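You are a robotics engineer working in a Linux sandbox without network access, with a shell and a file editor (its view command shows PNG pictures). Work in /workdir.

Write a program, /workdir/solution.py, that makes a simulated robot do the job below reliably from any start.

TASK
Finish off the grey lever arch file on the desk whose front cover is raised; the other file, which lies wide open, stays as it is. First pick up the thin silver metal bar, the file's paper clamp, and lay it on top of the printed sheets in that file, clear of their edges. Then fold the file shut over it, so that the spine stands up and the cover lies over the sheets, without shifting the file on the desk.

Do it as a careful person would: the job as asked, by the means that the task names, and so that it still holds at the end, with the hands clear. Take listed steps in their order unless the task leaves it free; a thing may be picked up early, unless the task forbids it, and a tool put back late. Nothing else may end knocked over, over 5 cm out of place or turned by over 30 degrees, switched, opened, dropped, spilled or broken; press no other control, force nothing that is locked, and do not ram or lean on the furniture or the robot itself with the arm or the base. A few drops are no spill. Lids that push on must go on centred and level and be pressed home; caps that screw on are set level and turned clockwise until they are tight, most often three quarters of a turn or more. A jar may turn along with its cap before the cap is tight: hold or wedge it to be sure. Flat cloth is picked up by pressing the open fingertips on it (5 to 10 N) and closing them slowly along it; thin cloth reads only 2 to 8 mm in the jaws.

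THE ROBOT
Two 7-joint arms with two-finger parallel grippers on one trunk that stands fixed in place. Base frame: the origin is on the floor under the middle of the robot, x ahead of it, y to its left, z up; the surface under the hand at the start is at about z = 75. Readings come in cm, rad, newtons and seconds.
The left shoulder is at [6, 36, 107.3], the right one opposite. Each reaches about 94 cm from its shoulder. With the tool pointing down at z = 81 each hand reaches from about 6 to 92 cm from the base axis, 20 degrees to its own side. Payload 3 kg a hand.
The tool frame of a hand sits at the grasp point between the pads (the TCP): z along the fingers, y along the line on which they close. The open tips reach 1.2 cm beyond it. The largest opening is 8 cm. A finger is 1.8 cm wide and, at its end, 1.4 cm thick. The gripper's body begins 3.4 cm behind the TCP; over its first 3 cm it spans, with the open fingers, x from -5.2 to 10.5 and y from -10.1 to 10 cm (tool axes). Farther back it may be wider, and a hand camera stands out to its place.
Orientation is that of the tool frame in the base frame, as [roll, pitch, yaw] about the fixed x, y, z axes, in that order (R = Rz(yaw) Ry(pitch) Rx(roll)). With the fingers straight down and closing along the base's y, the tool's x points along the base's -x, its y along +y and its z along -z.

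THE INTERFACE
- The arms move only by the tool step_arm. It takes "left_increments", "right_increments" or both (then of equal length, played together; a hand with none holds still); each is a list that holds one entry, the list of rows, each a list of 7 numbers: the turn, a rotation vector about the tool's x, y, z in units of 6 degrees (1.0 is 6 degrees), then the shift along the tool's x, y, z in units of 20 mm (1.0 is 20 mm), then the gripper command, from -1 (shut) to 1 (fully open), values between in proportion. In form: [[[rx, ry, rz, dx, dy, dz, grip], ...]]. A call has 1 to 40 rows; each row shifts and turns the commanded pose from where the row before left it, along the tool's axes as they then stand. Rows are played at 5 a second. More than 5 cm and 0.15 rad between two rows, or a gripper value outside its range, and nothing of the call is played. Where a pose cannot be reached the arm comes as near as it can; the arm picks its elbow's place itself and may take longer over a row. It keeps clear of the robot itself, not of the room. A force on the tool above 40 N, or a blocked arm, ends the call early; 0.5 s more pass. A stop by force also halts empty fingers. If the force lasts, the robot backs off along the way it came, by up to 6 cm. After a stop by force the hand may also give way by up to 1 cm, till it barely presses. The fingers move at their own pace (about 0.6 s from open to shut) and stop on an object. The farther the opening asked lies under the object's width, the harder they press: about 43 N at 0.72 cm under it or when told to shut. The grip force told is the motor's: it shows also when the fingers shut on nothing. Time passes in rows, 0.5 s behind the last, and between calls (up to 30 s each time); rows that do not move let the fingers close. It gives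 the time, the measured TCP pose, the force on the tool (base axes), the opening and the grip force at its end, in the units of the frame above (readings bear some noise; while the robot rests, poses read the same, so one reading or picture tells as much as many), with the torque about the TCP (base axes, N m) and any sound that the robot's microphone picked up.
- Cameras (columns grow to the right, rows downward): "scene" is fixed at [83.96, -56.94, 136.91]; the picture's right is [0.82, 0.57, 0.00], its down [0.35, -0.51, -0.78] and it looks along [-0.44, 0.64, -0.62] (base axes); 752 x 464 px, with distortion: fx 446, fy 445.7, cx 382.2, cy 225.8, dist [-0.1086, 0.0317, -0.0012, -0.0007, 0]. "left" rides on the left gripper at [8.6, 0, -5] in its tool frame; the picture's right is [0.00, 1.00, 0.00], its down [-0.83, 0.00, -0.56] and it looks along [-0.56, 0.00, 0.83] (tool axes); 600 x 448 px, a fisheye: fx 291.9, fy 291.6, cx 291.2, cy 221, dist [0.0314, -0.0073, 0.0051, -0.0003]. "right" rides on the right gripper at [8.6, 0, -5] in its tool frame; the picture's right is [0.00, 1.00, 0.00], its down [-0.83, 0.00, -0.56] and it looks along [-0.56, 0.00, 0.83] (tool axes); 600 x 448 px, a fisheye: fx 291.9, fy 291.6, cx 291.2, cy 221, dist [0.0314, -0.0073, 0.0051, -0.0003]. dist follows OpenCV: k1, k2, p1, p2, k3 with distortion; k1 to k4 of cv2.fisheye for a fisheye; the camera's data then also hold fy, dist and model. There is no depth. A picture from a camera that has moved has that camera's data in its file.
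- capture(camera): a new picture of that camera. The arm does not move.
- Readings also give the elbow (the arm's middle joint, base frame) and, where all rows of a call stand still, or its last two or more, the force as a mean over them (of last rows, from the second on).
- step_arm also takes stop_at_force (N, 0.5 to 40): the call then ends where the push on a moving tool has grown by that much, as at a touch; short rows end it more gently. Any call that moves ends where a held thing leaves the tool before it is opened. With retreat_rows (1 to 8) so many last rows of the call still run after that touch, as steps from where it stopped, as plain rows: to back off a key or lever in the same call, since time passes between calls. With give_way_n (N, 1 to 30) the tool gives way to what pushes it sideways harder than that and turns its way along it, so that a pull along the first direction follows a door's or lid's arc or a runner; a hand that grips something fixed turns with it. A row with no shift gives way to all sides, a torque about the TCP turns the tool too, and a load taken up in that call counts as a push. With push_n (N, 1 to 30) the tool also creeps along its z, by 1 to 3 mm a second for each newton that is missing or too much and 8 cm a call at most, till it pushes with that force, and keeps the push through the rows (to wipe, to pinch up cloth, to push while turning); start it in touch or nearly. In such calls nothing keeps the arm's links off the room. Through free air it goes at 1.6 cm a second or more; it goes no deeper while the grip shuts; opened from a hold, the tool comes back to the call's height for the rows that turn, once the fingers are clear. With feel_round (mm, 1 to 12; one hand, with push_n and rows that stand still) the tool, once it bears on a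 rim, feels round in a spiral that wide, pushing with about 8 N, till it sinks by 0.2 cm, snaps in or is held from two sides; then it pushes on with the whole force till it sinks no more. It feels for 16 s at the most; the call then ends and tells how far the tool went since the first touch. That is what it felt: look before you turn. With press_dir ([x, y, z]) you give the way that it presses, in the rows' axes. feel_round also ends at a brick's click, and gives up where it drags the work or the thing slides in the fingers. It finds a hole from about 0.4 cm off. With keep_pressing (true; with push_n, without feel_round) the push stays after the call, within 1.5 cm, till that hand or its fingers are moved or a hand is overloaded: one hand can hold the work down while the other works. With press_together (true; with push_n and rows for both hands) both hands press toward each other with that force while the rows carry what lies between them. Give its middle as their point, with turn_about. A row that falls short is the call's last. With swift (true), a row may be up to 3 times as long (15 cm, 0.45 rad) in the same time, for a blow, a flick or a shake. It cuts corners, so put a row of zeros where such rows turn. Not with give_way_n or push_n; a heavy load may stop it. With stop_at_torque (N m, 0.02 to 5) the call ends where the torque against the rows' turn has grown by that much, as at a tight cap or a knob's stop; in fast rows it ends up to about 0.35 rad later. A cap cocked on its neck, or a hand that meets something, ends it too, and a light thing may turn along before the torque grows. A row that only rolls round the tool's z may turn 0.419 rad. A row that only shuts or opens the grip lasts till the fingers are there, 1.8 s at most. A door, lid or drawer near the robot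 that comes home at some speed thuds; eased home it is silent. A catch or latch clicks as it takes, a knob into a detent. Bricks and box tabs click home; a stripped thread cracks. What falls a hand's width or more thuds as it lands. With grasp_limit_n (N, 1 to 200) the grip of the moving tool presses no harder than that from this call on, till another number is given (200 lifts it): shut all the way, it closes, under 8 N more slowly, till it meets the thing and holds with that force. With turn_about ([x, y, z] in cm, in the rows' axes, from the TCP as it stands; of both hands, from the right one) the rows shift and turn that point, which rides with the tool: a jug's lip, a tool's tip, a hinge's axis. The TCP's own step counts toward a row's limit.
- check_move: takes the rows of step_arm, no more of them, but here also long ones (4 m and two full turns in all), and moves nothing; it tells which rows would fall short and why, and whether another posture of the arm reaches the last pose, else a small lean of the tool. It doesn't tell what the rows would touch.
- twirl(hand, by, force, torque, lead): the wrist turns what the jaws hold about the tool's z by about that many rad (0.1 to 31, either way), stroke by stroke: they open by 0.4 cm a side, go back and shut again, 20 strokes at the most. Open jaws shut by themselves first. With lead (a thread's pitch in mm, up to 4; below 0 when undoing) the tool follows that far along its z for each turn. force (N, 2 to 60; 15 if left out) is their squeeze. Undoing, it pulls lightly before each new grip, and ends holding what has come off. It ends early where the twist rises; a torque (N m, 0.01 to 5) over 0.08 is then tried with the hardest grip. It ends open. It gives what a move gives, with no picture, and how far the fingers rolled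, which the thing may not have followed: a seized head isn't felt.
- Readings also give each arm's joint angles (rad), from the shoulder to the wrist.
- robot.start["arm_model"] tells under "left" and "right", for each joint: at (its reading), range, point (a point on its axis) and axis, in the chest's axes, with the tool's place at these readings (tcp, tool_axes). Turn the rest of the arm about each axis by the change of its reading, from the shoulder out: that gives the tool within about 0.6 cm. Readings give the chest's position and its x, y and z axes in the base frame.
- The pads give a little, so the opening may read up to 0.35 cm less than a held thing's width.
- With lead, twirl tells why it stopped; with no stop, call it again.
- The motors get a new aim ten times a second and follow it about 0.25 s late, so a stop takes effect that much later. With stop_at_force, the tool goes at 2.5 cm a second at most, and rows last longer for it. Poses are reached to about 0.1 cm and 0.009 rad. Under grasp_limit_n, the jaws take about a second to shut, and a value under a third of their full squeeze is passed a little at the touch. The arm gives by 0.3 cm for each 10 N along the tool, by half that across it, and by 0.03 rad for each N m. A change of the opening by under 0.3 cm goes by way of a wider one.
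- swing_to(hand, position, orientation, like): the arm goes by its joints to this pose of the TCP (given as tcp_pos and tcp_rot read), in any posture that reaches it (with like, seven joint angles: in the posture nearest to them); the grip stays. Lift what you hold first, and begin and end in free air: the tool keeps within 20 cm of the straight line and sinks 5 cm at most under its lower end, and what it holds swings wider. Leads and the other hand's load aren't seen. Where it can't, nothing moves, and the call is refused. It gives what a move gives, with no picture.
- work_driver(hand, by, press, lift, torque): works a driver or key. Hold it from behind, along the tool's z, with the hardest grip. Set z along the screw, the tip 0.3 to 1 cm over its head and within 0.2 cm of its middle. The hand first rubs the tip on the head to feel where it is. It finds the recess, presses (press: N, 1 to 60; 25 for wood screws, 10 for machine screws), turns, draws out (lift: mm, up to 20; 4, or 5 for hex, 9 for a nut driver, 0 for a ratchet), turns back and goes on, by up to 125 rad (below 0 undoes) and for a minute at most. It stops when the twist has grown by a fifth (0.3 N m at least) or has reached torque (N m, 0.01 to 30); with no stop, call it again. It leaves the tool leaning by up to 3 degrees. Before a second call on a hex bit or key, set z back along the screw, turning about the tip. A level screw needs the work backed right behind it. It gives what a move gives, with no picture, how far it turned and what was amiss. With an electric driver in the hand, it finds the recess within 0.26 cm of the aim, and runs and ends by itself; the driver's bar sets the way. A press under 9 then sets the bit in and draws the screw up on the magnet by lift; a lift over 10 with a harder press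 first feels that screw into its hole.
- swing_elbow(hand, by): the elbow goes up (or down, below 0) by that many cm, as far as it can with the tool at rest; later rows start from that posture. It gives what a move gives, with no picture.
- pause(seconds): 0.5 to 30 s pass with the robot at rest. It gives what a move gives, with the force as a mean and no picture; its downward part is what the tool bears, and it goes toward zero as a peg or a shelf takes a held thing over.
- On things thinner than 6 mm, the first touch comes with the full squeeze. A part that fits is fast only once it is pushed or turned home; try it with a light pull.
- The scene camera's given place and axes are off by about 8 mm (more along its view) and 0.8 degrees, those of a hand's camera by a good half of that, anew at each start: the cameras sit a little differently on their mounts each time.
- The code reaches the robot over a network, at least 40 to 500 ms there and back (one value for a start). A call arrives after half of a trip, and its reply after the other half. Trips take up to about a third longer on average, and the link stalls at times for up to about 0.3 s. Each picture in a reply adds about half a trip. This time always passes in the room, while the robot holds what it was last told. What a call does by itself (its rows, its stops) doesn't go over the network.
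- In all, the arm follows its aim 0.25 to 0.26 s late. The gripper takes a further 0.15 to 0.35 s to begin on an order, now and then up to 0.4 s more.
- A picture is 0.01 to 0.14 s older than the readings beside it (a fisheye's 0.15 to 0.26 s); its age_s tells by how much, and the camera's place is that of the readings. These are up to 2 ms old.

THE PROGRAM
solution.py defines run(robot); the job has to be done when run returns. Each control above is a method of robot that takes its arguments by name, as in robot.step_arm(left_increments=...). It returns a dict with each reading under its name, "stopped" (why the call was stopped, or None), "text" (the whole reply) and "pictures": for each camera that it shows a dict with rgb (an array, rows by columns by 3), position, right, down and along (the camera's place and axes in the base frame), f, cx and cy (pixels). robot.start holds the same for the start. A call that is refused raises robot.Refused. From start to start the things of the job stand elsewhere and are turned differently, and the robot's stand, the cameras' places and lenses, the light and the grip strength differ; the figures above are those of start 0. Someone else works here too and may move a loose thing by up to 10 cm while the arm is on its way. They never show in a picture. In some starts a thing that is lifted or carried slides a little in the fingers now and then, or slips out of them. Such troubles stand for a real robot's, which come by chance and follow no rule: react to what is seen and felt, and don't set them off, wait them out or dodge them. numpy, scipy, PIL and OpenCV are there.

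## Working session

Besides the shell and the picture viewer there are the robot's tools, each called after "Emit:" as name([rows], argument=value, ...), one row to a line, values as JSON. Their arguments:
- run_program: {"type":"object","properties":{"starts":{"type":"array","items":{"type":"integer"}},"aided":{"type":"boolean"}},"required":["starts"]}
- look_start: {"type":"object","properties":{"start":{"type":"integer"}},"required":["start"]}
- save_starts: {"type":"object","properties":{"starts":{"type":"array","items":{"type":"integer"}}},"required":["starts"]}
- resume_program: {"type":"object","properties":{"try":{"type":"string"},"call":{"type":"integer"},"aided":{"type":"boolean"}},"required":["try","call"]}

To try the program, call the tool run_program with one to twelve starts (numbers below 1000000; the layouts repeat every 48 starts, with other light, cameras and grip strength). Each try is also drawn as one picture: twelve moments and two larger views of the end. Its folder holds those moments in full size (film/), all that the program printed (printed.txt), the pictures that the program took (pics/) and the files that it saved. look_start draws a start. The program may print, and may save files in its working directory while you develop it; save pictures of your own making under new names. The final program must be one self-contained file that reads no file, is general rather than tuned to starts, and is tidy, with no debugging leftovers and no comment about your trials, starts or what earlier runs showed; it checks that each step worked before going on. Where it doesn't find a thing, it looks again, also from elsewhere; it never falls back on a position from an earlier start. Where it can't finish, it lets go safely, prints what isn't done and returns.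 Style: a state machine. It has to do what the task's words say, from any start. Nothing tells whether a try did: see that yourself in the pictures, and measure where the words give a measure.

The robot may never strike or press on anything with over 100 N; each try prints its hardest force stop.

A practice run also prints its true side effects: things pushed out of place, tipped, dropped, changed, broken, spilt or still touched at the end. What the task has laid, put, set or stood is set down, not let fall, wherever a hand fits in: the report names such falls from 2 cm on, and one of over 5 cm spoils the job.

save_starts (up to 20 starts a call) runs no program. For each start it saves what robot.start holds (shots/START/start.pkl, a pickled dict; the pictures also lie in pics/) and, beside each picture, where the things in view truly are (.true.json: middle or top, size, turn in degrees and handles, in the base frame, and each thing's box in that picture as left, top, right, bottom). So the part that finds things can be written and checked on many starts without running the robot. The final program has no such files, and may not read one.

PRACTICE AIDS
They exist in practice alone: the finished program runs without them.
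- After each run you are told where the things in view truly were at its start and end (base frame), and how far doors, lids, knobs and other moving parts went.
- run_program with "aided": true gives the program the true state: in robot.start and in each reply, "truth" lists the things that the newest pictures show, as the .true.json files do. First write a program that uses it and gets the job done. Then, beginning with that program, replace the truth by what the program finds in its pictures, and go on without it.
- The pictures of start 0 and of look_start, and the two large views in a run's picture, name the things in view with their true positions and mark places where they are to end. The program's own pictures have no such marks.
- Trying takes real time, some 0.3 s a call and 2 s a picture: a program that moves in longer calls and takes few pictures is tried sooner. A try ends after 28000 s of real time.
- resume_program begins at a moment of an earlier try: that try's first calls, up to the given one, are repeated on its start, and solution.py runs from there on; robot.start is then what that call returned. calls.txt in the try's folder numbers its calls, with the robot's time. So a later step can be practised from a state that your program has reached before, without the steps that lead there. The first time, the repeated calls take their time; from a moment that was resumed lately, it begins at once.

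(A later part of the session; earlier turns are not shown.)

```bash
cd /workdir; cat > dev/a_base.py <<'E'
"""Lay the paper clamp on the sheets of the lever arch file, then fold the file shut.

The right hand picks the bar up and sets it down on the sheets. It then takes the
cover's edge loosely between its fingers and lowers it onto the arches. The file is
light and slides easily, so the right hand holds the back board while the left hand
pushes the spine upright and the arches snap through the cover's eyelets.

Lengths are in cm, angles in degrees, forces in N.
"""
from dataclasses import dataclass

import cv2
import numpy as np
from scipy.spatial.transform import Rotation

DESK = 75.0                     # nominal height of the desk; felt again where it matters
UP = np.array([0.0, 0.0, 1.0])

# The hand and the arm.
TIP = 1.2                       # the fingertips reach this far beyond the TCP
HALF_FINGER = 0.9
WIDE = 8.0                      # largest opening
RIGHT_SHOULDER = np.array([6.0, -36.0, 107.3])
WRIST_BACK, WRIST_OUT = 20.7, 8.8
ARM_LENGTH = 71.9               # shoulder to wrist, stretched

# The bar.
BAR_LENGTH, BAR_WIDTH = 11.8, 1.5

# The file. Its frame lies on the desk, under the middle of the fold between back board
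# and spine: x runs along that fold, y from the board's free edge toward the spine.
HALF_HEIGHT = 17.5
BOARD, SPINE, COVER = 28.15, 7.0, 28.0
CARD = 0.25                     # thickness of the boards
SHEETS_X, SHEETS_Y = (-14.8, 15.3), (-25.5, -4.3)
RAISED, ON_ARCHES, SHUT = 0.0, 70.5, 91.0       # angles of the spine


def direction(angle):
    """The level unit vector that is turned by this angle from the base's x."""
    return np.array([np.cos(np.radians(angle)), np.sin(np.radians(angle)), 0.0])


def turn_between_lines(a, b):
    """The smallest turn that lays a line at angle b onto one at angle a."""
    return (a - b + 90.0) % 180.0 - 90.0


@dataclass
class Bar:
    centre: np.ndarray
    angle: float

    def ends(self):
        return self.centre + np.outer([-0.5, 0.5], BAR_LENGTH * direction(self.angle))


@dataclass
class File:
    origin: np.ndarray
    angle: float

    def axes(self):
        return np.column_stack([direction(self.angle), direction(self.angle + 90), UP])

    def to_base(self, points):
        return np.asarray(points, float) @ self.axes().T + self.origin

    def from_base(self, points):
        return (np.asarray(points, float) - self.origin) @ self.axes()


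def cover_line(spine):
    """The middle of the cover's fold, and the way from there to its free edge (file frame)."""
    slope = np.radians(spine + np.interp(spine, [ON_ARCHES, 82.0], [108.0, 102.0]))
    fold = SPINE * np.array([0.0, np.cos(np.radians(spine)), np.sin(np.radians(spine))])
    return fold + UP * CARD / 2, np.array([0.0, np.cos(slope), np.sin(slope)])


E
cat > dev/b_see.py <<'E'
# ---------------------------------------------------------------- seeing

LIGHT, WARMTH = 0, 1            # the two channels of a view; wood is warm, the file and bar are not
MAP_STEP = 0.15                 # cm per pixel of a map of the desk


class View:
    """A picture, read at points of the base frame."""

    def __init__(self, picture, hand=None):
        """hand: the TCP, the tool's axes and the opening, for a hand's camera."""
        self.picture, self.hand = picture, hand
        rgb = cv2.GaussianBlur(picture["rgb"].astype(np.float32), (0, 0), 0.7) + 5.0
        self.channels = np.dstack([np.log(rgb.mean(axis=2)),
                                   np.log(rgb[..., :2].mean(axis=2) / rgb[..., 2])])

    def pixels(self, points):
        """Column, row and whether the camera has the point in its sight."""
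        cam = self.picture
        frame = np.array([cam["right"], cam["down"], cam["along"]], np.float32)
        x, y, z = np.moveaxis((points - np.float32(cam["position"])) @ frame.T, -1, 0)
        k = [float(value) for value in cam["dist"]]
        radius = np.maximum(np.hypot(x, y), 1e-6)
        off_axis = np.arctan2(radius, z)
        if cam["model"] == "fisheye":
            t = off_axis ** 2
            scale = off_axis * (1 + t * (k[0] + t * (k[1] + t * (k[2] + t * k[3])))) / radius
            x, y = x * scale, y * scale
        else:
            x, y = x / np.maximum(z, 1.0), y / np.maximum(z, 1.0)
            t = np.minimum(x * x + y * y, 4.0)
            scale = 1 + t * (k[0] + t * (k[1] + t * k[4]))
            x, y = (x * scale + 2 * k[2] * x * y + k[3] * (t + 2 * x * x),
                    y * scale + 2 * k[3] * x * y + k[2] * (t + 2 * y * y))
        column, row = cam["f"] * x + cam["cx"], cam["fy"] * y + cam["cy"]
        rows, columns = self.channels.shape[:2]
        seen = (off_axis < 1.05) & (column > 1) & (column < columns - 2) & (row > 1) & (row < rows - 2)
        if self.hand is not None:
            seen &= ~self.behind_hand(points)
        return column, row, seen

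    def behind_hand(self, points):
        """Whether the line of sight to a point runs through the fingers or the gripper's body."""
        tcp, axes, opening = self.hand
        eye = np.float32((np.asarray(self.picture["position"]) - tcp) @ axes)
        ray = (points - np.float32(tcp)) @ np.float32(axes) - eye
        hidden = np.zeros(points.shape[:-1], bool)
        for side in (1.1, 0.0, -1.1):
            share = (side - eye[0]) / np.minimum(ray[..., 0], -1e-3)
            out = np.abs(eye[1] + share * ray[..., 1]) - opening / 2
            z = eye[2] + share * ray[..., 2]
            finger = (z < TIP + 0.7) & (out > -0.7) & (out < 2.1 + 1.2 * np.maximum(-z, 0))
            hidden |= (share < 1.05) & (finger | (z < -2.4))
        return hidden

    def read(self, points):
        """Both channels at a two-dimensional array of points, and where they are seen."""
        column, row, seen = self.pixels(points.astype(np.float32))
        values = cv2.remap(self.channels, column.astype(np.float32), row.astype(np.float32),
                           cv2.INTER_LINEAR, borderMode=cv2.BORDER_REPLICATE)
        return values, seen


class Outline:
    """Points along edges of the file, each with the way outward and the step expected there."""

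    WOOD_OUTSIDE, DARKER_OUTSIDE, ANY_STEP = range(3)

    def __init__(self, edges):
        """edges: (one end, the other end, outward, kind), in the file's frame."""
        count = 12
        self.points = np.vstack([np.linspace(a, b, count) for a, b, _, _ in edges])
        self.outward = np.repeat([edge[2] for edge in edges], count, axis=0)
        self.kind = np.repeat([edge[3] for edge in edges], count)

    @classmethod
    def of_board(cls):
        x, z = HALF_HEIGHT, CARD / 2
        (x0, x1), (y0, y1) = SHEETS_X, SHEETS_Y
        return cls([
            ([1 - x, -BOARD, z], [x - 1, -BOARD, z], [0, -1, 0], cls.WOOD_OUTSIDE),
            ([x, 1 - BOARD, z], [x, 0, z], [1, 0, 0], cls.WOOD_OUTSIDE),
            ([-x, 1 - BOARD, z], [-x, 0, z], [-1, 0, 0], cls.ANY_STEP),
            ([x0 + 1, y0, CARD], [x1 - 1, y0, CARD], [0, -1, 0], cls.DARKER_OUTSIDE),
            ([x1, y0 + 1, CARD], [x1, y1 - 1, CARD], [1, 0, 0], cls.DARKER_OUTSIDE),
            ([x0, y0 + 1, CARD], [x0, y1 - 1, CARD], [-1, 0, 0], cls.DARKER_OUTSIDE)])

    @classmethod
    def of_cover(cls, spine):
        fold, along = cover_line(spine)
        side = np.array([HALF_HEIGHT, 0.0, 0.0])
        edge = fold + COVER * along
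        return cls([(edge - 0.9 * side, edge + 0.9 * side, along, cls.ANY_STEP),
                    (fold + side + along, edge + side - along, [1, 0, 0], cls.ANY_STEP),
                    (fold - side + along, edge - side - along, [-1, 0, 0], cls.ANY_STEP)])

    def scores(self, view, places, reach):
        """How well the picture shows the edges (up to 1) with the file at each (x, y, angle)."""
        cos, sin = (f(np.radians(places[:, 2:])) for f in (np.cos, np.sin))
        sides = []
        for sign in (-1, 1):
            x, y, z = (self.points + sign * reach * self.outward).T
            sides.append(view.read(np.dstack([places[:, :1] + cos * x - sin * y,
                                              places[:, 1:2] + sin * x + cos * y,
                                              DESK + z + 0 * cos])))
        (inner, inner_seen), (outer, outer_seen) = sides
        light, warmth = np.moveaxis(outer - inner, -1, 0)
        step = np.choose(self.kind, [warmth / 0.7, -light / 0.35,
                                     np.hypot(light / 0.45, warmth / 0.7)])
        return (np.tanh(step) * (inner_seen & outer_seen)).mean(axis=1)


def grid(centre, spans, steps):
    lines = [c + step * np.arange(-round(span / step), round(span / step) + 1)
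             for c, span, step in zip(centre, spans, steps)]
    return np.stack(np.meshgrid(*lines, indexing="ij"), axis=-1).reshape(-1, len(lines))


def find_file(view):
    """The file whose sheets lie open within the arms' reach, or None."""
    outline = Outline.of_board()
    place = (60.0, 15.0, 0.0)
    for spans, steps, reach in [((27, 27, 30), (1.5, 1.5, 5), 1.2),
                                ((2, 2, 6), (0.5, 0.5, 1.5), 0.6),
                                ((0.6, 0.6, 1.5), (0.1, 0.1, 0.25), 0.3)]:
        places = grid(place, spans, steps)
        place = places[outline.scores(view, places, reach).argmax()]
    score = outline.scores(view, place[None], 0.8)[0]
    return File(np.array([place[0], place[1], DESK]), place[2]), score


def spine_angle(view, file):
    """The angle of the spine at which the cover's outline fits the picture best, and how well."""
    places = grid((*file.origin[:2], file.angle), (0.6, 0.6, 0), (0.3, 0.3, 1))
    angles = np.arange(RAISED, SHUT, 2.0)
    scores = [Outline.of_cover(angle).scores(view, places, 0.6).max() for angle in angles]
    return angles[np.argmax(scores)], max(scores), scores


def bar_template(angle):
    """Masks of the bar at this angle, and of a strip beside each side and beyond each end."""
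    half = round((BAR_LENGTH / 2 + 2) / MAP_STEP)
    x, y = MAP_STEP * np.mgrid[-half:half + 1, -half:half + 1]
    cos, sin, _ = direction(angle)
    along, across = x * cos + y * sin, y * cos - x * sin

    def strip(a, b, length, width):
        mask = (np.clip((length / 2 - abs(along - a)) / MAP_STEP + 0.5, 0, 1)
                * np.clip((width / 2 - abs(across - b)) / MAP_STEP + 0.5, 0, 1))
        return np.float32(mask / mask.sum())

    thirds = [strip(a * BAR_LENGTH / 3, 0, BAR_LENGTH / 3, BAR_WIDTH) for a in (-1, 0, 1)]
    beside = sum(strip(0, b * (BAR_WIDTH / 2 + 0.7), BAR_LENGTH, 1.0) for b in (-1, 1)) / 2
    beyond = sum(strip(a * (BAR_LENGTH / 2 + 0.8), 0, 1.2, BAR_WIDTH) for a in (-1, 1)) / 2
    return thirds, beside, beyond


def oddness(view, points):
    """How far each point of a map stands out from its surroundings (0 to 1), and where it is seen."""
    values, seen = view.read(points)
    offsets = []
    for channel, low, span in ((LIGHT, 1.5, 4.2), (WARMTH, -1.0, 4.2)):
        levels = np.uint8(np.clip((values[..., channel] - low) / span * 255, 0, 255))
        around = cv2.medianBlur(levels, 2 * round(2.3 / MAP_STEP) + 1)
        offsets.append((np.float32(levels) - around) * span / 255)
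    odd = np.tanh(np.hypot(offsets[LIGHT] / 0.45, offsets[WARMTH] / 0.25))
    return np.float32(odd * seen), seen


def find_bar(view, file, centre, spans):
    """The bar within these spans (x, y) of a centre, or None."""
    lines = [c + np.arange(-s - 8, s + 8, MAP_STEP) for c, s in zip(centre, spans)]
    x, y = np.meshgrid(*lines, indexing="ij")
    points = np.dstack([x, y, np.full_like(x, DESK + 0.35)])
    odd, seen = oddness(view, points)
    best = (-1,)
    for angle in np.arange(0, 180, 4.0):
        thirds, beside, beyond = bar_template(angle)
        inside = sum(thirds) / 3
        score = cv2.matchTemplate(odd, inside - 0.8 * beside - 0.3 * beyond, cv2.TM_CCORR)
        i, j = np.unravel_index(score.argmax(), score.shape)
        if score[i, j] > best[0]:
            h = len(inside) // 2
            best = (score[i, j], points[i + h, j + h], angle)
    return Bar(best[1], best[2]), best[0], odd


E
cat > dev/t_see.py <<'E'
import pickle, json, time, sys
exec(open('dev/a_base.py').read()+open('dev/b_see.py').read())
def hand(st,side): return np.array(st[side+'_tcp_pos']),Rotation.from_euler('xyz',st[side+'_tcp_rot']).as_matrix(),st[side+'_gripper_width']
for s in range(36):
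    T={}
    for c in ['left','right','scene']:
        T.update({t['name']:t for t in json.load(open(f'shots/{s}/pics/000_{c}.true.json'))['things']})
    st=pickle.load(open(f'shots/{s}/start.pkl','rb'))
    P=np.array(T['voucher file spine']['pivot']); b=T['paper compressor bar']
    out=f'{s:2d}'
    for cam in ('right','scene'):
        v=View(st['pictures'][cam],hand(st,cam) if cam!='scene' else None)
        t=time.time(); f,sc=find_file(v); t1=time.time()
        a,asc,_=spine_angle(v,f); t2=time.time()
        bar,bs,odd=find_bar(v,f,(67,-25),(30,30))
        d=f.origin-P; e=bar.centre-b['centre']
        out+=f' | {cam[0]} {d[0]:5.1f} {d[1]:5.1f} {f.angle:5.1f} s{sc:.2f} sp {a:2.0f} {asc:.2f} bar {e[0]:5.1f} {e[1]:5.1f} {turn_between_lines(bar.angle,b["yaw"]+90):4.0f} s{bs:.2f}'
        cv2.imwrite(f'tmp/odd_{cam}_{s}.png',odd*255)
    print(out)
print(t1-t,t2-t1,time.time()-t2)
E
python dev/t_see.py
```

```text
 0 | r  -0.7  -0.4  -0.5 s0.63 sp 90 0.43 bar  -1.0  -0.3   -1 s0.77 | s   0.7   1.6  -0.5 s0.67 sp  0 0.82 bar   0.4   1.3   -1 s0.72
 1 | r   0.2  -0.4  -0.5 s0.67 sp 90 0.46 bar  -0.2  -0.4   -2 s0.53 | s  -0.3   0.5  -0.8 s0.66 sp  0 0.72 bar  -0.5   0.5   -2 s0.64
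 2 | r  -1.0  -0.2   0.2 s0.60 sp 88 0.27 bar -30.5  12.4  -86 s0.52 | s   0.0   1.0  -0.8 s0.65 sp  2 0.34 bar  -0.0   1.3    2 s0.71
 3 | r   1.5   0.7  -0.2 s0.43 sp 90 0.24 bar -51.4  10.3  -87 s0.57 | s   0.0   1.1  -0.2 s0.59 sp  0 0.37 bar  -0.4   1.3    1 s0.70
 4 | r   0.2   0.0   0.0 s0.62 sp 90 0.41 bar   0.3   0.3   -1 s0.68 | s   0.3   0.9   0.0 s0.63 sp  2 0.87 bar   0.7   1.4   -1 s0.68
 5 | r   1.5   0.9  -0.5 s0.43 sp 90 0.28 bar -48.7   4.4  -39 s0.63 | s   0.7  -1.2  -0.2 s0.64 sp  0 0.36 bar   1.0  -0.9    1 s0.69
 6 | r  -0.1   0.0  -0.2 s0.65 sp 90 0.39 bar  -0.2   0.3    0 s0.75 | s   0.2  -1.1  -1.0 s0.64 sp  0 0.40 bar  -0.4  -1.0    0 s0.69
 7 | r   0.8  -0.2  -0.2 s0.53 sp  2 0.27 bar   0.4  -0.1    0 s0.75 | s  -0.4  -0.7   0.2 s0.59 sp  0 0.45 bar   0.3  -0.6    0 s0.69
 8 | r  -0.4  -0.2   0.0 s0.39 sp  0 0.26 bar  -1.1  -0.2    1 s0.69 | s   0.0  -0.1  -0.5 s0.67 sp 86 0.43 bar  -0.2  -0.1    1 s0.66
 9 | r   0.6   0.1  -0.8 s0.38 sp  2 0.23 bar   0.3   0.6    1 s0.74 | s  -0.6   0.9  -0.8 s0.47 sp  2 0.32 bar  -0.0   0.1    1 s0.71
10 | r  -0.1   0.0  -0.2 s0.62 sp 90 0.46 bar  -0.4   0.2   -2 s0.73 | s  -0.8  -0.7   0.2 s0.62 sp 90 0.57 bar  -0.4  -0.6    2 s0.67
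11 | r   0.7   0.5   0.0 s0.39 sp  0 0.28 bar   0.5   0.6    2 s0.69 | s  -0.9  -0.4  -0.5 s0.66 sp  0 0.69 bar  -0.7  -0.4    2 s0.69
12 | r   0.2  -0.3  -0.8 s0.65 sp 90 0.42 bar  -0.3  -0.2    0 s0.75 | s   0.2   0.3  -0.5 s0.63 sp  0 0.89 bar   0.1   0.5    0 s0.72
13 | r  -0.4  -0.1   0.0 s0.32 sp 90 0.29 bar  -0.4   0.3    2 s0.74 | s  -1.3   1.0  -0.2 s0.68 sp 86 0.34 bar  -1.3   0.9    2 s0.68
14 | r   0.3   0.5  -0.5 s0.42 sp 90 0.24 bar  -0.7   0.4   -2 s0.74 | s  -1.4  -0.4   0.8 s0.62 sp  0 0.64 bar  -0.7  -0.2    2 s0.66
15 | r   0.6  -0.1   0.0 s0.50 sp 90 0.33 bar   0.4  -0.7    0 s0.65 | s   0.3   0.1  -0.2 s0.59 sp  0 0.60 bar   0.5   0.9    0 s0.76
16 | r   0.5   0.2  -0.8 s0.45 sp 84 0.39 bar  -0.2  -0.1    1 s0.57 | s   1.2  -0.5  -1.0 s0.63 sp  0 0.84 bar   0.4  -0.2    1 s0.66
17 | r   0.1   0.1  -0.2 s0.48 sp  0 0.40 bar  -0.3   0.4    1 s0.68 | s   1.0  -0.5  -1.0 s0.61 sp 82 0.38 bar   0.4  -0.5    1 s0.73
18 | r  -0.3   0.1  -0.5 s0.41 sp 90 0.25 bar  -0.6   0.4   -2 s0.73 | s  -1.9   0.9  -1.0 s0.47 sp  0 0.32 bar  -1.4   0.5   -2 s0.69
19 | r  -0.1  -0.1  -0.8 s0.39 sp  2 0.32 bar  -0.8   0.1    0 s0.69 | s   1.3  -1.0  -0.8 s0.66 sp 78 0.44 bar   1.1  -1.0    0 s0.67
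20 | r   0.9  -0.4  -1.0 s0.40 sp  0 0.25 bar   0.4  -1.7   -3 s0.60 | s   0.5   0.3  -1.2 s0.66 sp  0 0.62 bar  -0.1   0.4    1 s0.64
21 | r   0.3  -0.1   0.0 s0.40 sp  2 0.27 bar   0.0   0.2    0 s0.78 | s   0.3  -1.3  -0.2 s0.64 sp  0 0.50 bar   0.3  -1.3    0 s0.71
22 | r   0.8  -0.6  -1.0 s0.44 sp 82 0.34 bar   0.4  -0.9   -2 s0.70 | s   0.0  -2.0  -0.2 s0.64 sp  2 0.88 bar   0.1  -1.5   -2 s0.71
23 | r   0.3  -0.5   0.0 s0.36 sp 90 0.22 bar  -0.2  -0.6    0 s0.70 | s  -1.5  -0.7  -0.2 s0.65 sp  0 0.64 bar  -1.4  -0.6    0 s0.66
24 | r  -0.5   0.2  -0.5 s0.52 sp 90 0.42 bar  -0.3  -0.1    0 s0.64 | s  -0.7   1.0  -1.0 s0.65 sp 90 0.54 bar  -0.9   1.1    0 s0.59
25 | r   0.5  -0.2   0.0 s0.37 sp  0 0.30 bar  -0.0  -0.0    1 s0.73 | s   0.0  -1.0  -0.5 s0.66 sp  2 0.70 bar  -0.9  -1.4    1 s0.70
26 | r  -0.5   0.3   0.0 s0.65 sp 36 0.48 bar  -0.6   0.3    0 s0.73 | s   0.7   0.7  -0.5 s0.63 sp  0 0.43 bar   0.6   0.8    0 s0.67
27 | r  -0.6  -0.5   0.0 s0.48 sp 90 0.48 bar   0.1  -0.7    2 s0.62 | s  -0.1   0.2  -0.5 s0.59 sp  0 0.43 bar  -0.3  -0.1    2 s0.72
28 | r  -0.1  -1.4   0.0 s0.48 sp 90 0.23 bar -45.3 -10.7  -76 s0.19 | s   2.4   1.4  -1.0 s0.63 sp  0 0.59 bar   1.8   1.1    0 s0.65
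29 | r   0.4   0.6  -0.2 s0.41 sp 90 0.23 bar  -0.1  -0.1    0 s0.66 | s   1.8  -1.2  -0.5 s0.61 sp 90 0.40 bar   1.7  -1.0    0 s0.70
30 | r  -0.1  -0.1  -1.0 s0.36 sp  2 0.23 bar  -0.7  -0.1    0 s0.75 | s   0.1   0.4   0.0 s0.44 sp  0 0.59 bar  -0.1   0.5    0 s0.70
31 | r  -0.6  -0.2  -0.2 s0.63 sp 90 0.34 bar  -0.7  -0.1   -1 s0.72 | s  -1.8   0.9   0.2 s0.66 sp 90 0.33 bar  -1.0   1.4   -1 s0.72
32 | r   0.2   0.2  -0.2 s0.58 sp 90 0.44 bar   0.4  -1.3   -4 s0.56 | s  -1.0  -0.9  -0.8 s0.65 sp 90 0.50 bar  -1.1  -0.9    0 s0.78
33 | r   0.6   0.3  -0.8 s0.44 sp  2 0.28 bar  -0.0   0.1    0 s0.69 | s  -0.6   1.4  -0.5 s0.67 sp  0 0.74 bar  -0.8   1.4    0 s0.69
34 | r   0.0  -0.4   0.0 s0.44 sp 90 0.47 bar   0.3  -0.4   -9 s0.41 | s  -2.1  -0.7  -0.2 s0.47 sp 90 0.31 bar  -1.1  -1.0   -1 s0.73
35 | r   0.8  -0.4  -1.0 s0.54 sp  0 0.35 bar  -0.3  -0.5    0 s0.69 | s   0.7  -0.3  -0.2 s0.66 sp  0 0.60 bar   0.8  -0.2    0 s0.76
0.13213372230529785 0.012905120849609375 0.08139967918395996[ WARN:0@0.733] global loadsave.cpp:1063 imwrite_ Unsupported depth image for selected encoder is fallbacked to CV_8U.
```

```bash
cd /workdir && ls -R dev tmp | head -60 && cat dev/a_base.py && cat dev/b_see.py
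```

```text
dev:
a_base.py
b_see.py
e1.py
e2.py
e3.py
e4.py
e5.py
e6.py
lib.py
reach.py
t_see.py

tmp:
m1.png
m2.png
mont.py
odd_right_0.png
odd_right_1.png
odd_right_10.png
odd_right_11.png
odd_right_12.png
odd_right_13.png
odd_right_14.png
odd_right_15.png
odd_right_16.png
odd_right_17.png
odd_right_18.png
odd_right_19.png
odd_right_2.png
odd_right_20.png
odd_right_21.png
odd_right_22.png
odd_right_23.png
odd_right_24.png
odd_right_25.png
odd_right_26.png
odd_right_27.png
odd_right_28.png
odd_right_29.png
odd_right_3.png
odd_right_30.png
odd_right_31.png
odd_right_32.png
odd_right_33.png
odd_right_34.png
odd_right_35.png
odd_right_4.png
odd_right_5.png
odd_right_6.png
odd_right_7.png
odd_right_8.png
odd_right_9.png
odd_scene_0.png
odd_scene_1.png
odd_scene_10.png
odd_scene_11.png
odd_scene_12.png
odd_scene_13.png
odd_scene_14.png
"""Lay the paper clamp on the sheets of the lever arch file, then fold the file shut.

The right hand picks the bar up and sets it down on the sheets. It then takes the
cover's edge loosely between its fingers and lowers it onto the arches. The file is
light and slides easily, so the right hand holds the back board while the left hand
pushes the spine upright and the arches snap through the cover's eyelets.

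Lengths are in cm, angles in degrees, forces in N.
"""
from dataclasses import dataclass

import cv2
import numpy as np
from scipy.spatial.transform import Rotation

DESK = 75.0                     # nominal height of the desk; felt again where it matters
UP = np.array([0.0, 0.0, 1.0])

# The hand and the arm.
TIP = 1.2                       # the fingertips reach this far beyond the TCP
HALF_FINGER = 0.9
WIDE = 8.0                      # largest opening
RIGHT_SHOULDER = np.array([6.0, -36.0, 107.3])
WRIST_BACK, WRIST_OUT = 20.7, 8.8
ARM_LENGTH = 71.9               # shoulder to wrist, stretched

# The bar.
BAR_LENGTH, BAR_WIDTH = 11.8, 1.5

# The file. Its frame lies on the desk, under the middle of the fold between back board
# and spine: x runs along that fold, y from the board's free edge toward the spine.
HALF_HEIGHT = 17.5
BOARD, SPINE, COVER = 28.15, 7.0, 28.0
CARD = 0.25                     # thickness of the boards
SHEETS_X, SHEETS_Y = (-14.8, 15.3), (-25.5, -4.3)
RAISED, ON_ARCHES, SHUT = 0.0, 70.5, 91.0       # angles of the spine


def direction(angle):
    """The level unit vector that is turned by this angle from the base's x."""
    return np.array([np.cos(np.radians(angle)), np.sin(np.radians(angle)), 0.0])


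def turn_between_lines(a, b):
    """The smallest turn that lays a line at angle b onto one at angle a."""
    return (a - b + 90.0) % 180.0 - 90.0


@dataclass
class Bar:
    centre: np.ndarray
    angle: float

    def ends(self):
        return self.centre + np.outer([-0.5, 0.5], BAR_LENGTH * direction(self.angle))


@dataclass
class File:
    origin: np.ndarray
    angle: float

    def axes(self):
        return np.column_stack([direction(self.angle), direction(self.angle + 90), UP])

    def to_base(self, points):
        return np.asarray(points, float) @ self.axes().T + self.origin

    def from_base(self, points):
        return (np.asarray(points, float) - self.origin) @ self.axes()


def cover_line(spine):
    """The middle of the cover's fold, and the way from there to its free edge (file frame)."""
    slope = np.radians(spine + np.interp(spine, [ON_ARCHES, 82.0], [108.0, 102.0]))
    fold = SPINE * np.array([0.0, np.cos(np.radians(spine)), np.sin(np.radians(spine))])
    return fold + UP * CARD / 2, np.array([0.0, np.cos(slope), np.sin(slope)])


# ---------------------------------------------------------------- seeing

LIGHT, WARMTH = 0, 1            # the two channels of a view; wood is warm, the file and bar are not
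MAP_STEP = 0.15                 # cm per pixel of a map of the desk


class View:
    """A picture, read at points of the base frame."""

    def __init__(self, picture, hand=None):
        """hand: the TCP, the tool's axes and the opening, for a hand's camera."""
        self.picture, self.hand = picture, hand
        rgb = cv2.GaussianBlur(picture["rgb"].astype(np.float32), (0, 0), 0.7) + 5.0
        self.channels = np.dstack([np.log(rgb.mean(axis=2)),
                                   np.log(rgb[..., :2].mean(axis=2) / rgb[..., 2])])

    def pixels(self, points):
        """Column, row and whether the camera has the point in its sight."""
        cam = self.picture
        frame = np.array([cam["right"], cam["down"], cam["along"]], np.float32)
        x, y, z = np.moveaxis((points - np.float32(cam["position"])) @ frame.T, -1, 0)
        k = [float(value) for value in cam["dist"]]
        radius = np.maximum(np.hypot(x, y), 1e-6)
        off_axis = np.arctan2(radius, z)
        if cam["model"] == "fisheye":
            t = off_axis ** 2
            scale = off_axis * (1 + t * (k[0] + t * (k[1] + t * (k[2] + t * k[3])))) / radius
            x, y = x * scale, y * scale
        else:
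            x, y = x / np.maximum(z, 1.0), y / np.maximum(z, 1.0)
            t = np.minimum(x * x + y * y, 4.0)
            scale = 1 + t * (k[0] + t * (k[1] + t * k[4]))
            x, y = (x * scale + 2 * k[2] * x * y + k[3] * (t + 2 * x * x),
                    y * scale + 2 * k[3] * x * y + k[2] * (t + 2 * y * y))
        column, row = cam["f"] * x + cam["cx"], cam["fy"] * y + cam["cy"]
        rows, columns = self.channels.shape[:2]
        seen = (off_axis < 1.05) & (column > 1) & (column < columns - 2) & (row > 1) & (row < rows - 2)
        if self.hand is not None:
            seen &= ~self.behind_hand(points)
        return column, row, seen

    def behind_hand(self, points):
        """Whether the line of sight to a point runs through the fingers or the gripper's body."""
        tcp, axes, opening = self.hand
        eye = np.float32((np.asarray(self.picture["position"]) - tcp) @ axes)
        ray = (points - np.float32(tcp)) @ np.float32(axes) - eye
        hidden = np.zeros(points.shape[:-1], bool)
        for side in (1.1, 0.0, -1.1):
            share = (side - eye[0]) / np.minimum(ray[..., 0], -1e-3)
            out = np.abs(eye[1] + share * ray[..., 1]) - opening / 2
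            z = eye[2] + share * ray[..., 2]
            finger = (z < TIP + 0.7) & (out > -0.7) & (out < 2.1 + 1.2 * np.maximum(-z, 0))
            hidden |= (share < 1.05) & (finger | (z < -2.4))
        return hidden

    def read(self, points):
        """Both channels at a two-dimensional array of points, and where they are seen."""
        column, row, seen = self.pixels(points.astype(np.float32))
        values = cv2.remap(self.channels, column.astype(np.float32), row.astype(np.float32),
                           cv2.INTER_LINEAR, borderMode=cv2.BORDER_REPLICATE)
        return values, seen


class Outline:
    """Points along edges of the file, each with the way outward and the step expected there."""

    WOOD_OUTSIDE, DARKER_OUTSIDE, ANY_STEP = range(3)

    def __init__(self, edges):
        """edges: (one end, the other end, outward, kind), in the file's frame."""
        count = 12
        self.points = np.vstack([np.linspace(a, b, count) for a, b, _, _ in edges])
        self.outward = np.repeat([edge[2] for edge in edges], count, axis=0)
        self.kind = np.repeat([edge[3] for edge in edges], count)

    @classmethod
    def of_board(cls):
        x, z = HALF_HEIGHT, CARD / 2
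        (x0, x1), (y0, y1) = SHEETS_X, SHEETS_Y
        return cls([
            ([1 - x, -BOARD, z], [x - 1, -BOARD, z], [0, -1, 0], cls.WOOD_OUTSIDE),
            ([x, 1 - BOARD, z], [x, 0, z], [1, 0, 0], cls.WOOD_OUTSIDE),
            ([-x, 1 - BOARD, z], [-x, 0, z], [-1, 0, 0], cls.ANY_STEP),
            ([x0 + 1, y0, CARD], [x1 - 1, y0, CARD], [0, -1, 0], cls.DARKER_OUTSIDE),
            ([x1, y0 + 1, CARD], [x1, y1 - 1, CARD], [1, 0, 0], cls.DARKER_OUTSIDE),
            ([x0, y0 + 1, CARD], [x0, y1 - 1, CARD], [-1, 0, 0], cls.DARKER_OUTSIDE)])

    @classmethod
    def of_cover(cls, spine):
        fold, along = cover_line(spine)
        side = np.array([HALF_HEIGHT, 0.0, 0.0])
        edge = fold + COVER * along
        return cls([(edge - 0.9 * side, edge + 0.9 * side, along, cls.ANY_STEP),
                    (fold + side + along, edge + side - along, [1, 0, 0], cls.ANY_STEP),
                    (fold - side + along, edge - side - along, [-1, 0, 0], cls.ANY_STEP)])

    def scores(self, view, places, reach):
        """How well the picture shows the edges (up to 1) with the file at each (x, y, angle)."""
        cos, sin = (f(np.radians(places[:, 2:])) for f in (np.cos, np.sin))
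        sides = []
        for sign in (-1, 1):
            x, y, z = (self.points + sign * reach * self.outward).T
            sides.append(view.read(np.dstack([places[:, :1] + cos * x - sin * y,
                                              places[:, 1:2] + sin * x + cos * y,
                                              DESK + z + 0 * cos])))
        (inner, inner_seen), (outer, outer_seen) = sides
        light, warmth = np.moveaxis(outer - inner, -1, 0)
        step = np.choose(self.kind, [warmth / 0.7, -light / 0.35,
                                     np.hypot(light / 0.45, warmth / 0.7)])
        return (np.tanh(step) * (inner_seen & outer_seen)).mean(axis=1)


def grid(centre, spans, steps):
    lines = [c + step * np.arange(-round(span / step), round(span / step) + 1)
             for c, span, step in zip(centre, spans, steps)]
    return np.stack(np.meshgrid(*lines, indexing="ij"), axis=-1).reshape(-1, len(lines))


def find_file(view):
    """The file whose sheets lie open within the arms' reach, or None."""
    outline = Outline.of_board()
    place = (60.0, 15.0, 0.0)
    for spans, steps, reach in [((27, 27, 30), (1.5, 1.5, 5), 1.2),
                                ((2, 2, 6), (0.5, 0.5, 1.5), 0.6),
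                                ((0.6, 0.6, 1.5), (0.1, 0.1, 0.25), 0.3)]:
        places = grid(place, spans, steps)
        place = places[outline.scores(view, places, reach).argmax()]
    score = outline.scores(view, place[None], 0.8)[0]
    return File(np.array([place[0], place[1], DESK]), place[2]), score


def spine_angle(view, file):
    """The angle of the spine at which the cover's outline fits the picture best, and how well."""
    places = grid((*file.origin[:2], file.angle), (0.6, 0.6, 0), (0.3, 0.3, 1))
    angles = np.arange(RAISED, SHUT, 2.0)
    scores = [Outline.of_cover(angle).scores(view, places, 0.6).max() for angle in angles]
    return angles[np.argmax(scores)], max(scores), scores


def bar_template(angle):
    """Masks of the bar at this angle, and of a strip beside each side and beyond each end."""
    half = round((BAR_LENGTH / 2 + 2) / MAP_STEP)
    x, y = MAP_STEP * np.mgrid[-half:half + 1, -half:half + 1]
    cos, sin, _ = direction(angle)
    along, across = x * cos + y * sin, y * cos - x * sin

    def strip(a, b, length, width):
        mask = (np.clip((length / 2 - abs(along - a)) / MAP_STEP + 0.5, 0, 1)
                * np.clip((width / 2 - abs(across - b)) / MAP_STEP + 0.5, 0, 1))
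        return np.float32(mask / mask.sum())

    thirds = [strip(a * BAR_LENGTH / 3, 0, BAR_LENGTH / 3, BAR_WIDTH) for a in (-1, 0, 1)]
    beside = sum(strip(0, b * (BAR_WIDTH / 2 + 0.7), BAR_LENGTH, 1.0) for b in (-1, 1)) / 2
    beyond = sum(strip(a * (BAR_LENGTH / 2 + 0.8), 0, 1.2, BAR_WIDTH) for a in (-1, 1)) / 2
    return thirds, beside, beyond


def oddness(view, points):
    """How far each point of a map stands out from its surroundings (0 to 1), and where it is seen."""
    values, seen = view.read(points)
    offsets = []
    for channel, low, span in ((LIGHT, 1.5, 4.2), (WARMTH, -1.0, 4.2)):
        levels = np.uint8(np.clip((values[..., channel] - low) / span * 255, 0, 255))
        around = cv2.medianBlur(levels, 2 * round(2.3 / MAP_STEP) + 1)
        offsets.append((np.float32(levels) - around) * span / 255)
    odd = np.tanh(np.hypot(offsets[LIGHT] / 0.45, offsets[WARMTH] / 0.25))
    return np.float32(odd * seen), seen


def find_bar(view, file, centre, spans):
    """The bar within these spans (x, y) of a centre, or None."""
    lines = [c + np.arange(-s - 8, s + 8, MAP_STEP) for c, s in zip(centre, spans)]
    x, y = np.meshgrid(*lines, indexing="ij")
    points = np.dstack([x, y, np.full_like(x, DESK + 0.35)])
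    odd, seen = oddness(view, points)
    best = (-1,)
    for angle in np.arange(0, 180, 4.0):
        thirds, beside, beyond = bar_template(angle)
        inside = sum(thirds) / 3
        score = cv2.matchTemplate(odd, inside - 0.8 * beside - 0.3 * beyond, cv2.TM_CCORR)
        i, j = np.unravel_index(score.argmax(), score.shape)
        if score[i, j] > best[0]:
            h = len(inside) // 2
            best = (score[i, j], points[i + h, j + h], angle)
    return Bar(best[1], best[2]), best[0], odd
```

```bash
cd /workdir && cat dev/lib.py && cat dev/e6.py && cat dev/reach.py && cat dev/t_see.py && cat tmp/mont.py
```

```text
import numpy as np, cv2, json, pickle
from scipy.spatial.transform import Rotation as Rot

def unit(v):
    v=np.asarray(v,float); return v/np.linalg.norm(v)
def rotv(v): return Rot.from_rotvec(v).as_matrix()
DOWN=np.diag([-1.,1.,-1.])
def down(yaw=0.): return rotv([0,0,yaw])@DOWN

class Arm:
    def __init__(s,robot,side):
        s.robot=robot; s.side=side; s.grip=1.0; s.take(robot.start)
    def take(s,r):
        s.r=r
        s.p=np.array(r[s.side+'_tcp_pos'],float)
        s.R=Rot.from_euler('xyz',r[s.side+'_tcp_rot']).as_matrix()
        s.w=r[s.side+'_gripper_width']; s.f=np.array(r[s.side+'_force'])
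        return r
    def rows(s,poses,step=3.0,turn=0.12):
        p,R=s.p,s.R; out=[]
        for q,Q in poses:
            q=np.asarray(q,float)
            w=Rot.from_matrix(R.T@Q).as_rotvec()
            n=max(1,int(np.ceil(max(np.linalg.norm(q-p)/step,np.linalg.norm(w)/turn))))
            d=(q-p)/n
            for k in range(n):
                out.append([*(np.degrees(w/n)/6),*(R.T@d/2),s.grip])
                R=R@rotv(w/n)
            p=q
        return [[float(x) for x in r] for r in out]
    def play(s,rows,**kw):
        for i in range(0,len(rows),40):
            r=s.take(s.robot.step_arm(**{s.side+'_increments':[rows[i:i+40]]},**kw))
            if r['stopped']: break
        return r
    def go(s,p,R=None,step=3.0,turn=0.12,**kw):
        return s.play(s.rows([(p,s.R if R is None else R)],step,turn),**kw)
    def jaws(s,width,n=3,**kw):
        s.grip=float(np.clip(width/4-1,-1,1))
        return s.play([[0,0,0,0,0,0,s.grip]]*n,**kw)
    def say(s,tag=''):
        print(tag,'t',s.r['time'],'p',s.p,'rot',s.r[s.side+'_tcp_rot'],'w',s.w,'f',s.f,'stop',s.r['stopped'])

def truth(r,name):
    for t in r.get('truth',[]) if not isinstance(r.get('truth'),dict) else r['truth']['things']:
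        if t['name']==name: return t
def tilt(th): return rotv([th,0,0])@DOWN
def run(robot):
    A=Arm(robot,'right'); L=Arm(robot,'left')
    def rep(tag,H):
        r=robot.capture(camera='scene'); s=truth(r,'voucher file spine'); c=truth(r,'voucher file cover'); f=truth(r,'voucher file')
        e=truth(r,'voucher file lower eyelet spring')
        print(tag,'sp',s and s['now'],'co',c and (c['now'],c['handles'][0][1:]),'file',f and (f['centre'][:2],f['yaw']),e and e['now'],'p',H.p,'fR',H.r.get('right_mean force'),'fL',H.r.get('left_mean force'),(H.r['stopped'] or '')[:20], [l for l in H.r['text'].split('\n') if 'hear' in l])
    def go(H,*ps,step=1.2,**kw):
        H.play(H.rows(ps,step=step,turn=0.1)+[[0,0,0,0,0,0,H.grip]]*3,**kw)
    A.say()
    go(A,(A.p+[0,-0.5,-0.8],A.R))
    go(A,(A.p+[0,-9,0],A.R))
    B=rotv([np.radians(40),0,0])@down(-np.pi/2)
    tip=lambda y,z,B=B: np.array([62,y,z])-B[:,2]*1.2
    go(A,(A.p+[0,-2,6],A.R),(tip(-20,84),B),step=3)
    go(A,(tip(-20,77),B),step=2)
    go(A,(tip(-11.6,77),B))
    Q=rotv([np.radians(-30),0,0])@down(np.pi/2)
    go(L,(tip(26,92,Q),Q),step=4); robot.capture(camera='left')
    go(L,(tip(20.5,80.3,Q),Q),step=2); rep('left',L); robot.capture(camera='left')
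    go(A,(tip(-11.6,75),B),step=0.2,stop_at_force=4); rep('touch',A)
    r=A.play([[0,0,0,0,0,0,1]]*6,push_n=15,keep_pressing=True,press_dir=list(B.T@[0,0,-1.])); rep('press',A)
    last=20.5
    for y in (19,18.5,18,17.7,17.4,17.2,17,16.8,16.6,16.4,16.2,16,15.8):
        L.p=tip(last,80.3,Q); go(L,(tip(y,80.3,Q),Q),step=0.2); rep(y,L); last=y
        if L.r['left_mean force'][1]>18: break
    robot.capture(camera='left')
    go(L,(L.p+[0,2,0],Q)); rep('left off',L)
    go(L,(L.p+[0,2,8],Q)); robot.capture(camera='left')
    A.take(L.r)
    for k in range(3):
        go(A,(A.p+[0,0,0.27],B)); rep('unload',A)
    go(A,(A.p-B[:,2]*5,B)); rep('right off',A)
    robot.capture(camera='right')
import numpy as np, json, pickle
from scipy.spatial.transform import Rotation as Rot
DOWN=np.diag([-1.,1.,-1.])
def ori(h,l,r=0): return Rot.from_euler('ZYX',[h,-l,r],degrees=True).as_matrix()@DOWN
S=np.array([6,-36,107.3])
def wrist(p,R):
    v=p-R[:,2]*20.7-S; a=v@R[:,2]
    return np.hypot(a,np.sqrt(v@v-a*a)-8.8)
def plan(c,beta,lim=70.3):
    best=None; bw=None
    rad=np.degrees(np.arctan2(c[1]-S[1],c[0]-S[0]))
    ax=np.array([np.cos(np.radians(beta)),np.sin(np.radians(beta)),0])
    for k in range(-2,3):
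      for psi in range(-45,46,5):
        h=beta+180*k+psi
        if not -105<h-rad<195: continue
        for l in range(-35,21,5):
          R=ori(h,l)
          for t in np.arange(-4,4.1,1):
            low=np.array([c[0],c[1],75.])+ax*t
            p=low-R[:,2]*1.2+np.sign(l)*-0.9*R[:,0]
            w=wrist(p,R)
            cost=abs(t)*0.6+abs(l)/10+abs(psi)/4+abs(h-rad)/150
            if bw is None or w<bw[0]: bw=(round(w,1),h,l,psi,t)
            if w<lim and (best is None or cost<best[0]): best=(round(cost,1),round(h-rad),l,psi,t,round(w,1))
    return best,bw
for s in range(36):
    T={}
    for c in ['left','right','scene']:
        T.update({t['name']:t for t in json.load(open(f'shots/{s}/pics/000_{c}.true.json'))['things']})
    b=T['paper compressor bar']; c=b['centre']; d=np.hypot(c[0]-6,c[1]+36)
    if d>74: print(s,c,b['yaw'],round(d,1),*plan(c,b['yaw']+90))
m=pickle.load(open('shots/0/start.pkl','rb'))['arm_model']['right']
P=np.array(m['point']); print(np.linalg.norm(P[3]-P[0]),np.linalg.norm(P[4]-P[3]),np.linalg.norm(P[6]-P[5]), np.array(m['tcp'])-P[5])
import pickle, json, time, sys
exec(open('dev/a_base.py').read()+open('dev/b_see.py').read())
def hand(st,side): return np.array(st[side+'_tcp_pos']),Rotation.from_euler('xyz',st[side+'_tcp_rot']).as_matrix(),st[side+'_gripper_width']
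for s in range(36):
    T={}
    for c in ['left','right','scene']:
        T.update({t['name']:t for t in json.load(open(f'shots/{s}/pics/000_{c}.true.json'))['things']})
    st=pickle.load(open(f'shots/{s}/start.pkl','rb'))
    P=np.array(T['voucher file spine']['pivot']); b=T['paper compressor bar']
    out=f'{s:2d}'
    for cam in ('right','scene'):
        v=View(st['pictures'][cam],hand(st,cam) if cam!='scene' else None)
        t=time.time(); f,sc=find_file(v); t1=time.time()
        a,asc,_=spine_angle(v,f); t2=time.time()
        bar,bs,odd=find_bar(v,f,(67,-25),(30,30))
        d=f.origin-P; e=bar.centre-b['centre']
        out+=f' | {cam[0]} {d[0]:5.1f} {d[1]:5.1f} {f.angle:5.1f} s{sc:.2f} sp {a:2.0f} {asc:.2f} bar {e[0]:5.1f} {e[1]:5.1f} {turn_between_lines(bar.angle,b["yaw"]+90):4.0f} s{bs:.2f}'
        cv2.imwrite(f'tmp/odd_{cam}_{s}.png',odd*255)
    print(out)
print(t1-t,t2-t1,time.time()-t2)
import sys, cv2, numpy as np
def mont(files, out, cols, scale=1.0, labels=None):
    ims=[]
    for i,f in enumerate(files):
        im=cv2.imread(f) if isinstance(f,str) else f
        im=cv2.resize(im,None,fx=scale,fy=scale,interpolation=cv2.INTER_AREA if scale<1 else cv2.INTER_CUBIC)
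        if labels: cv2.putText(im,str(labels[i]),(5,20),0,0.6,(0,0,255),2)
        ims.append(im)
    h=max(i.shape[0] for i in ims); w=max(i.shape[1] for i in ims)
    rows=(len(ims)+cols-1)//cols
    M=np.zeros((rows*h,cols*w,3),np.uint8)
    for k,im in enumerate(ims):
        M[k//cols*h:k//cols*h+im.shape[0],k%cols*w:k%cols*w+im.shape[1]]=im
    cv2.imwrite(out,M)
if __name__=='__main__':
    mont(sys.argv[4:],sys.argv[1],int(sys.argv[2]),float(sys.argv[3]),[f.split('/')[1]+' '+f.split('/')[-1] for f in sys.argv[4:]])
```

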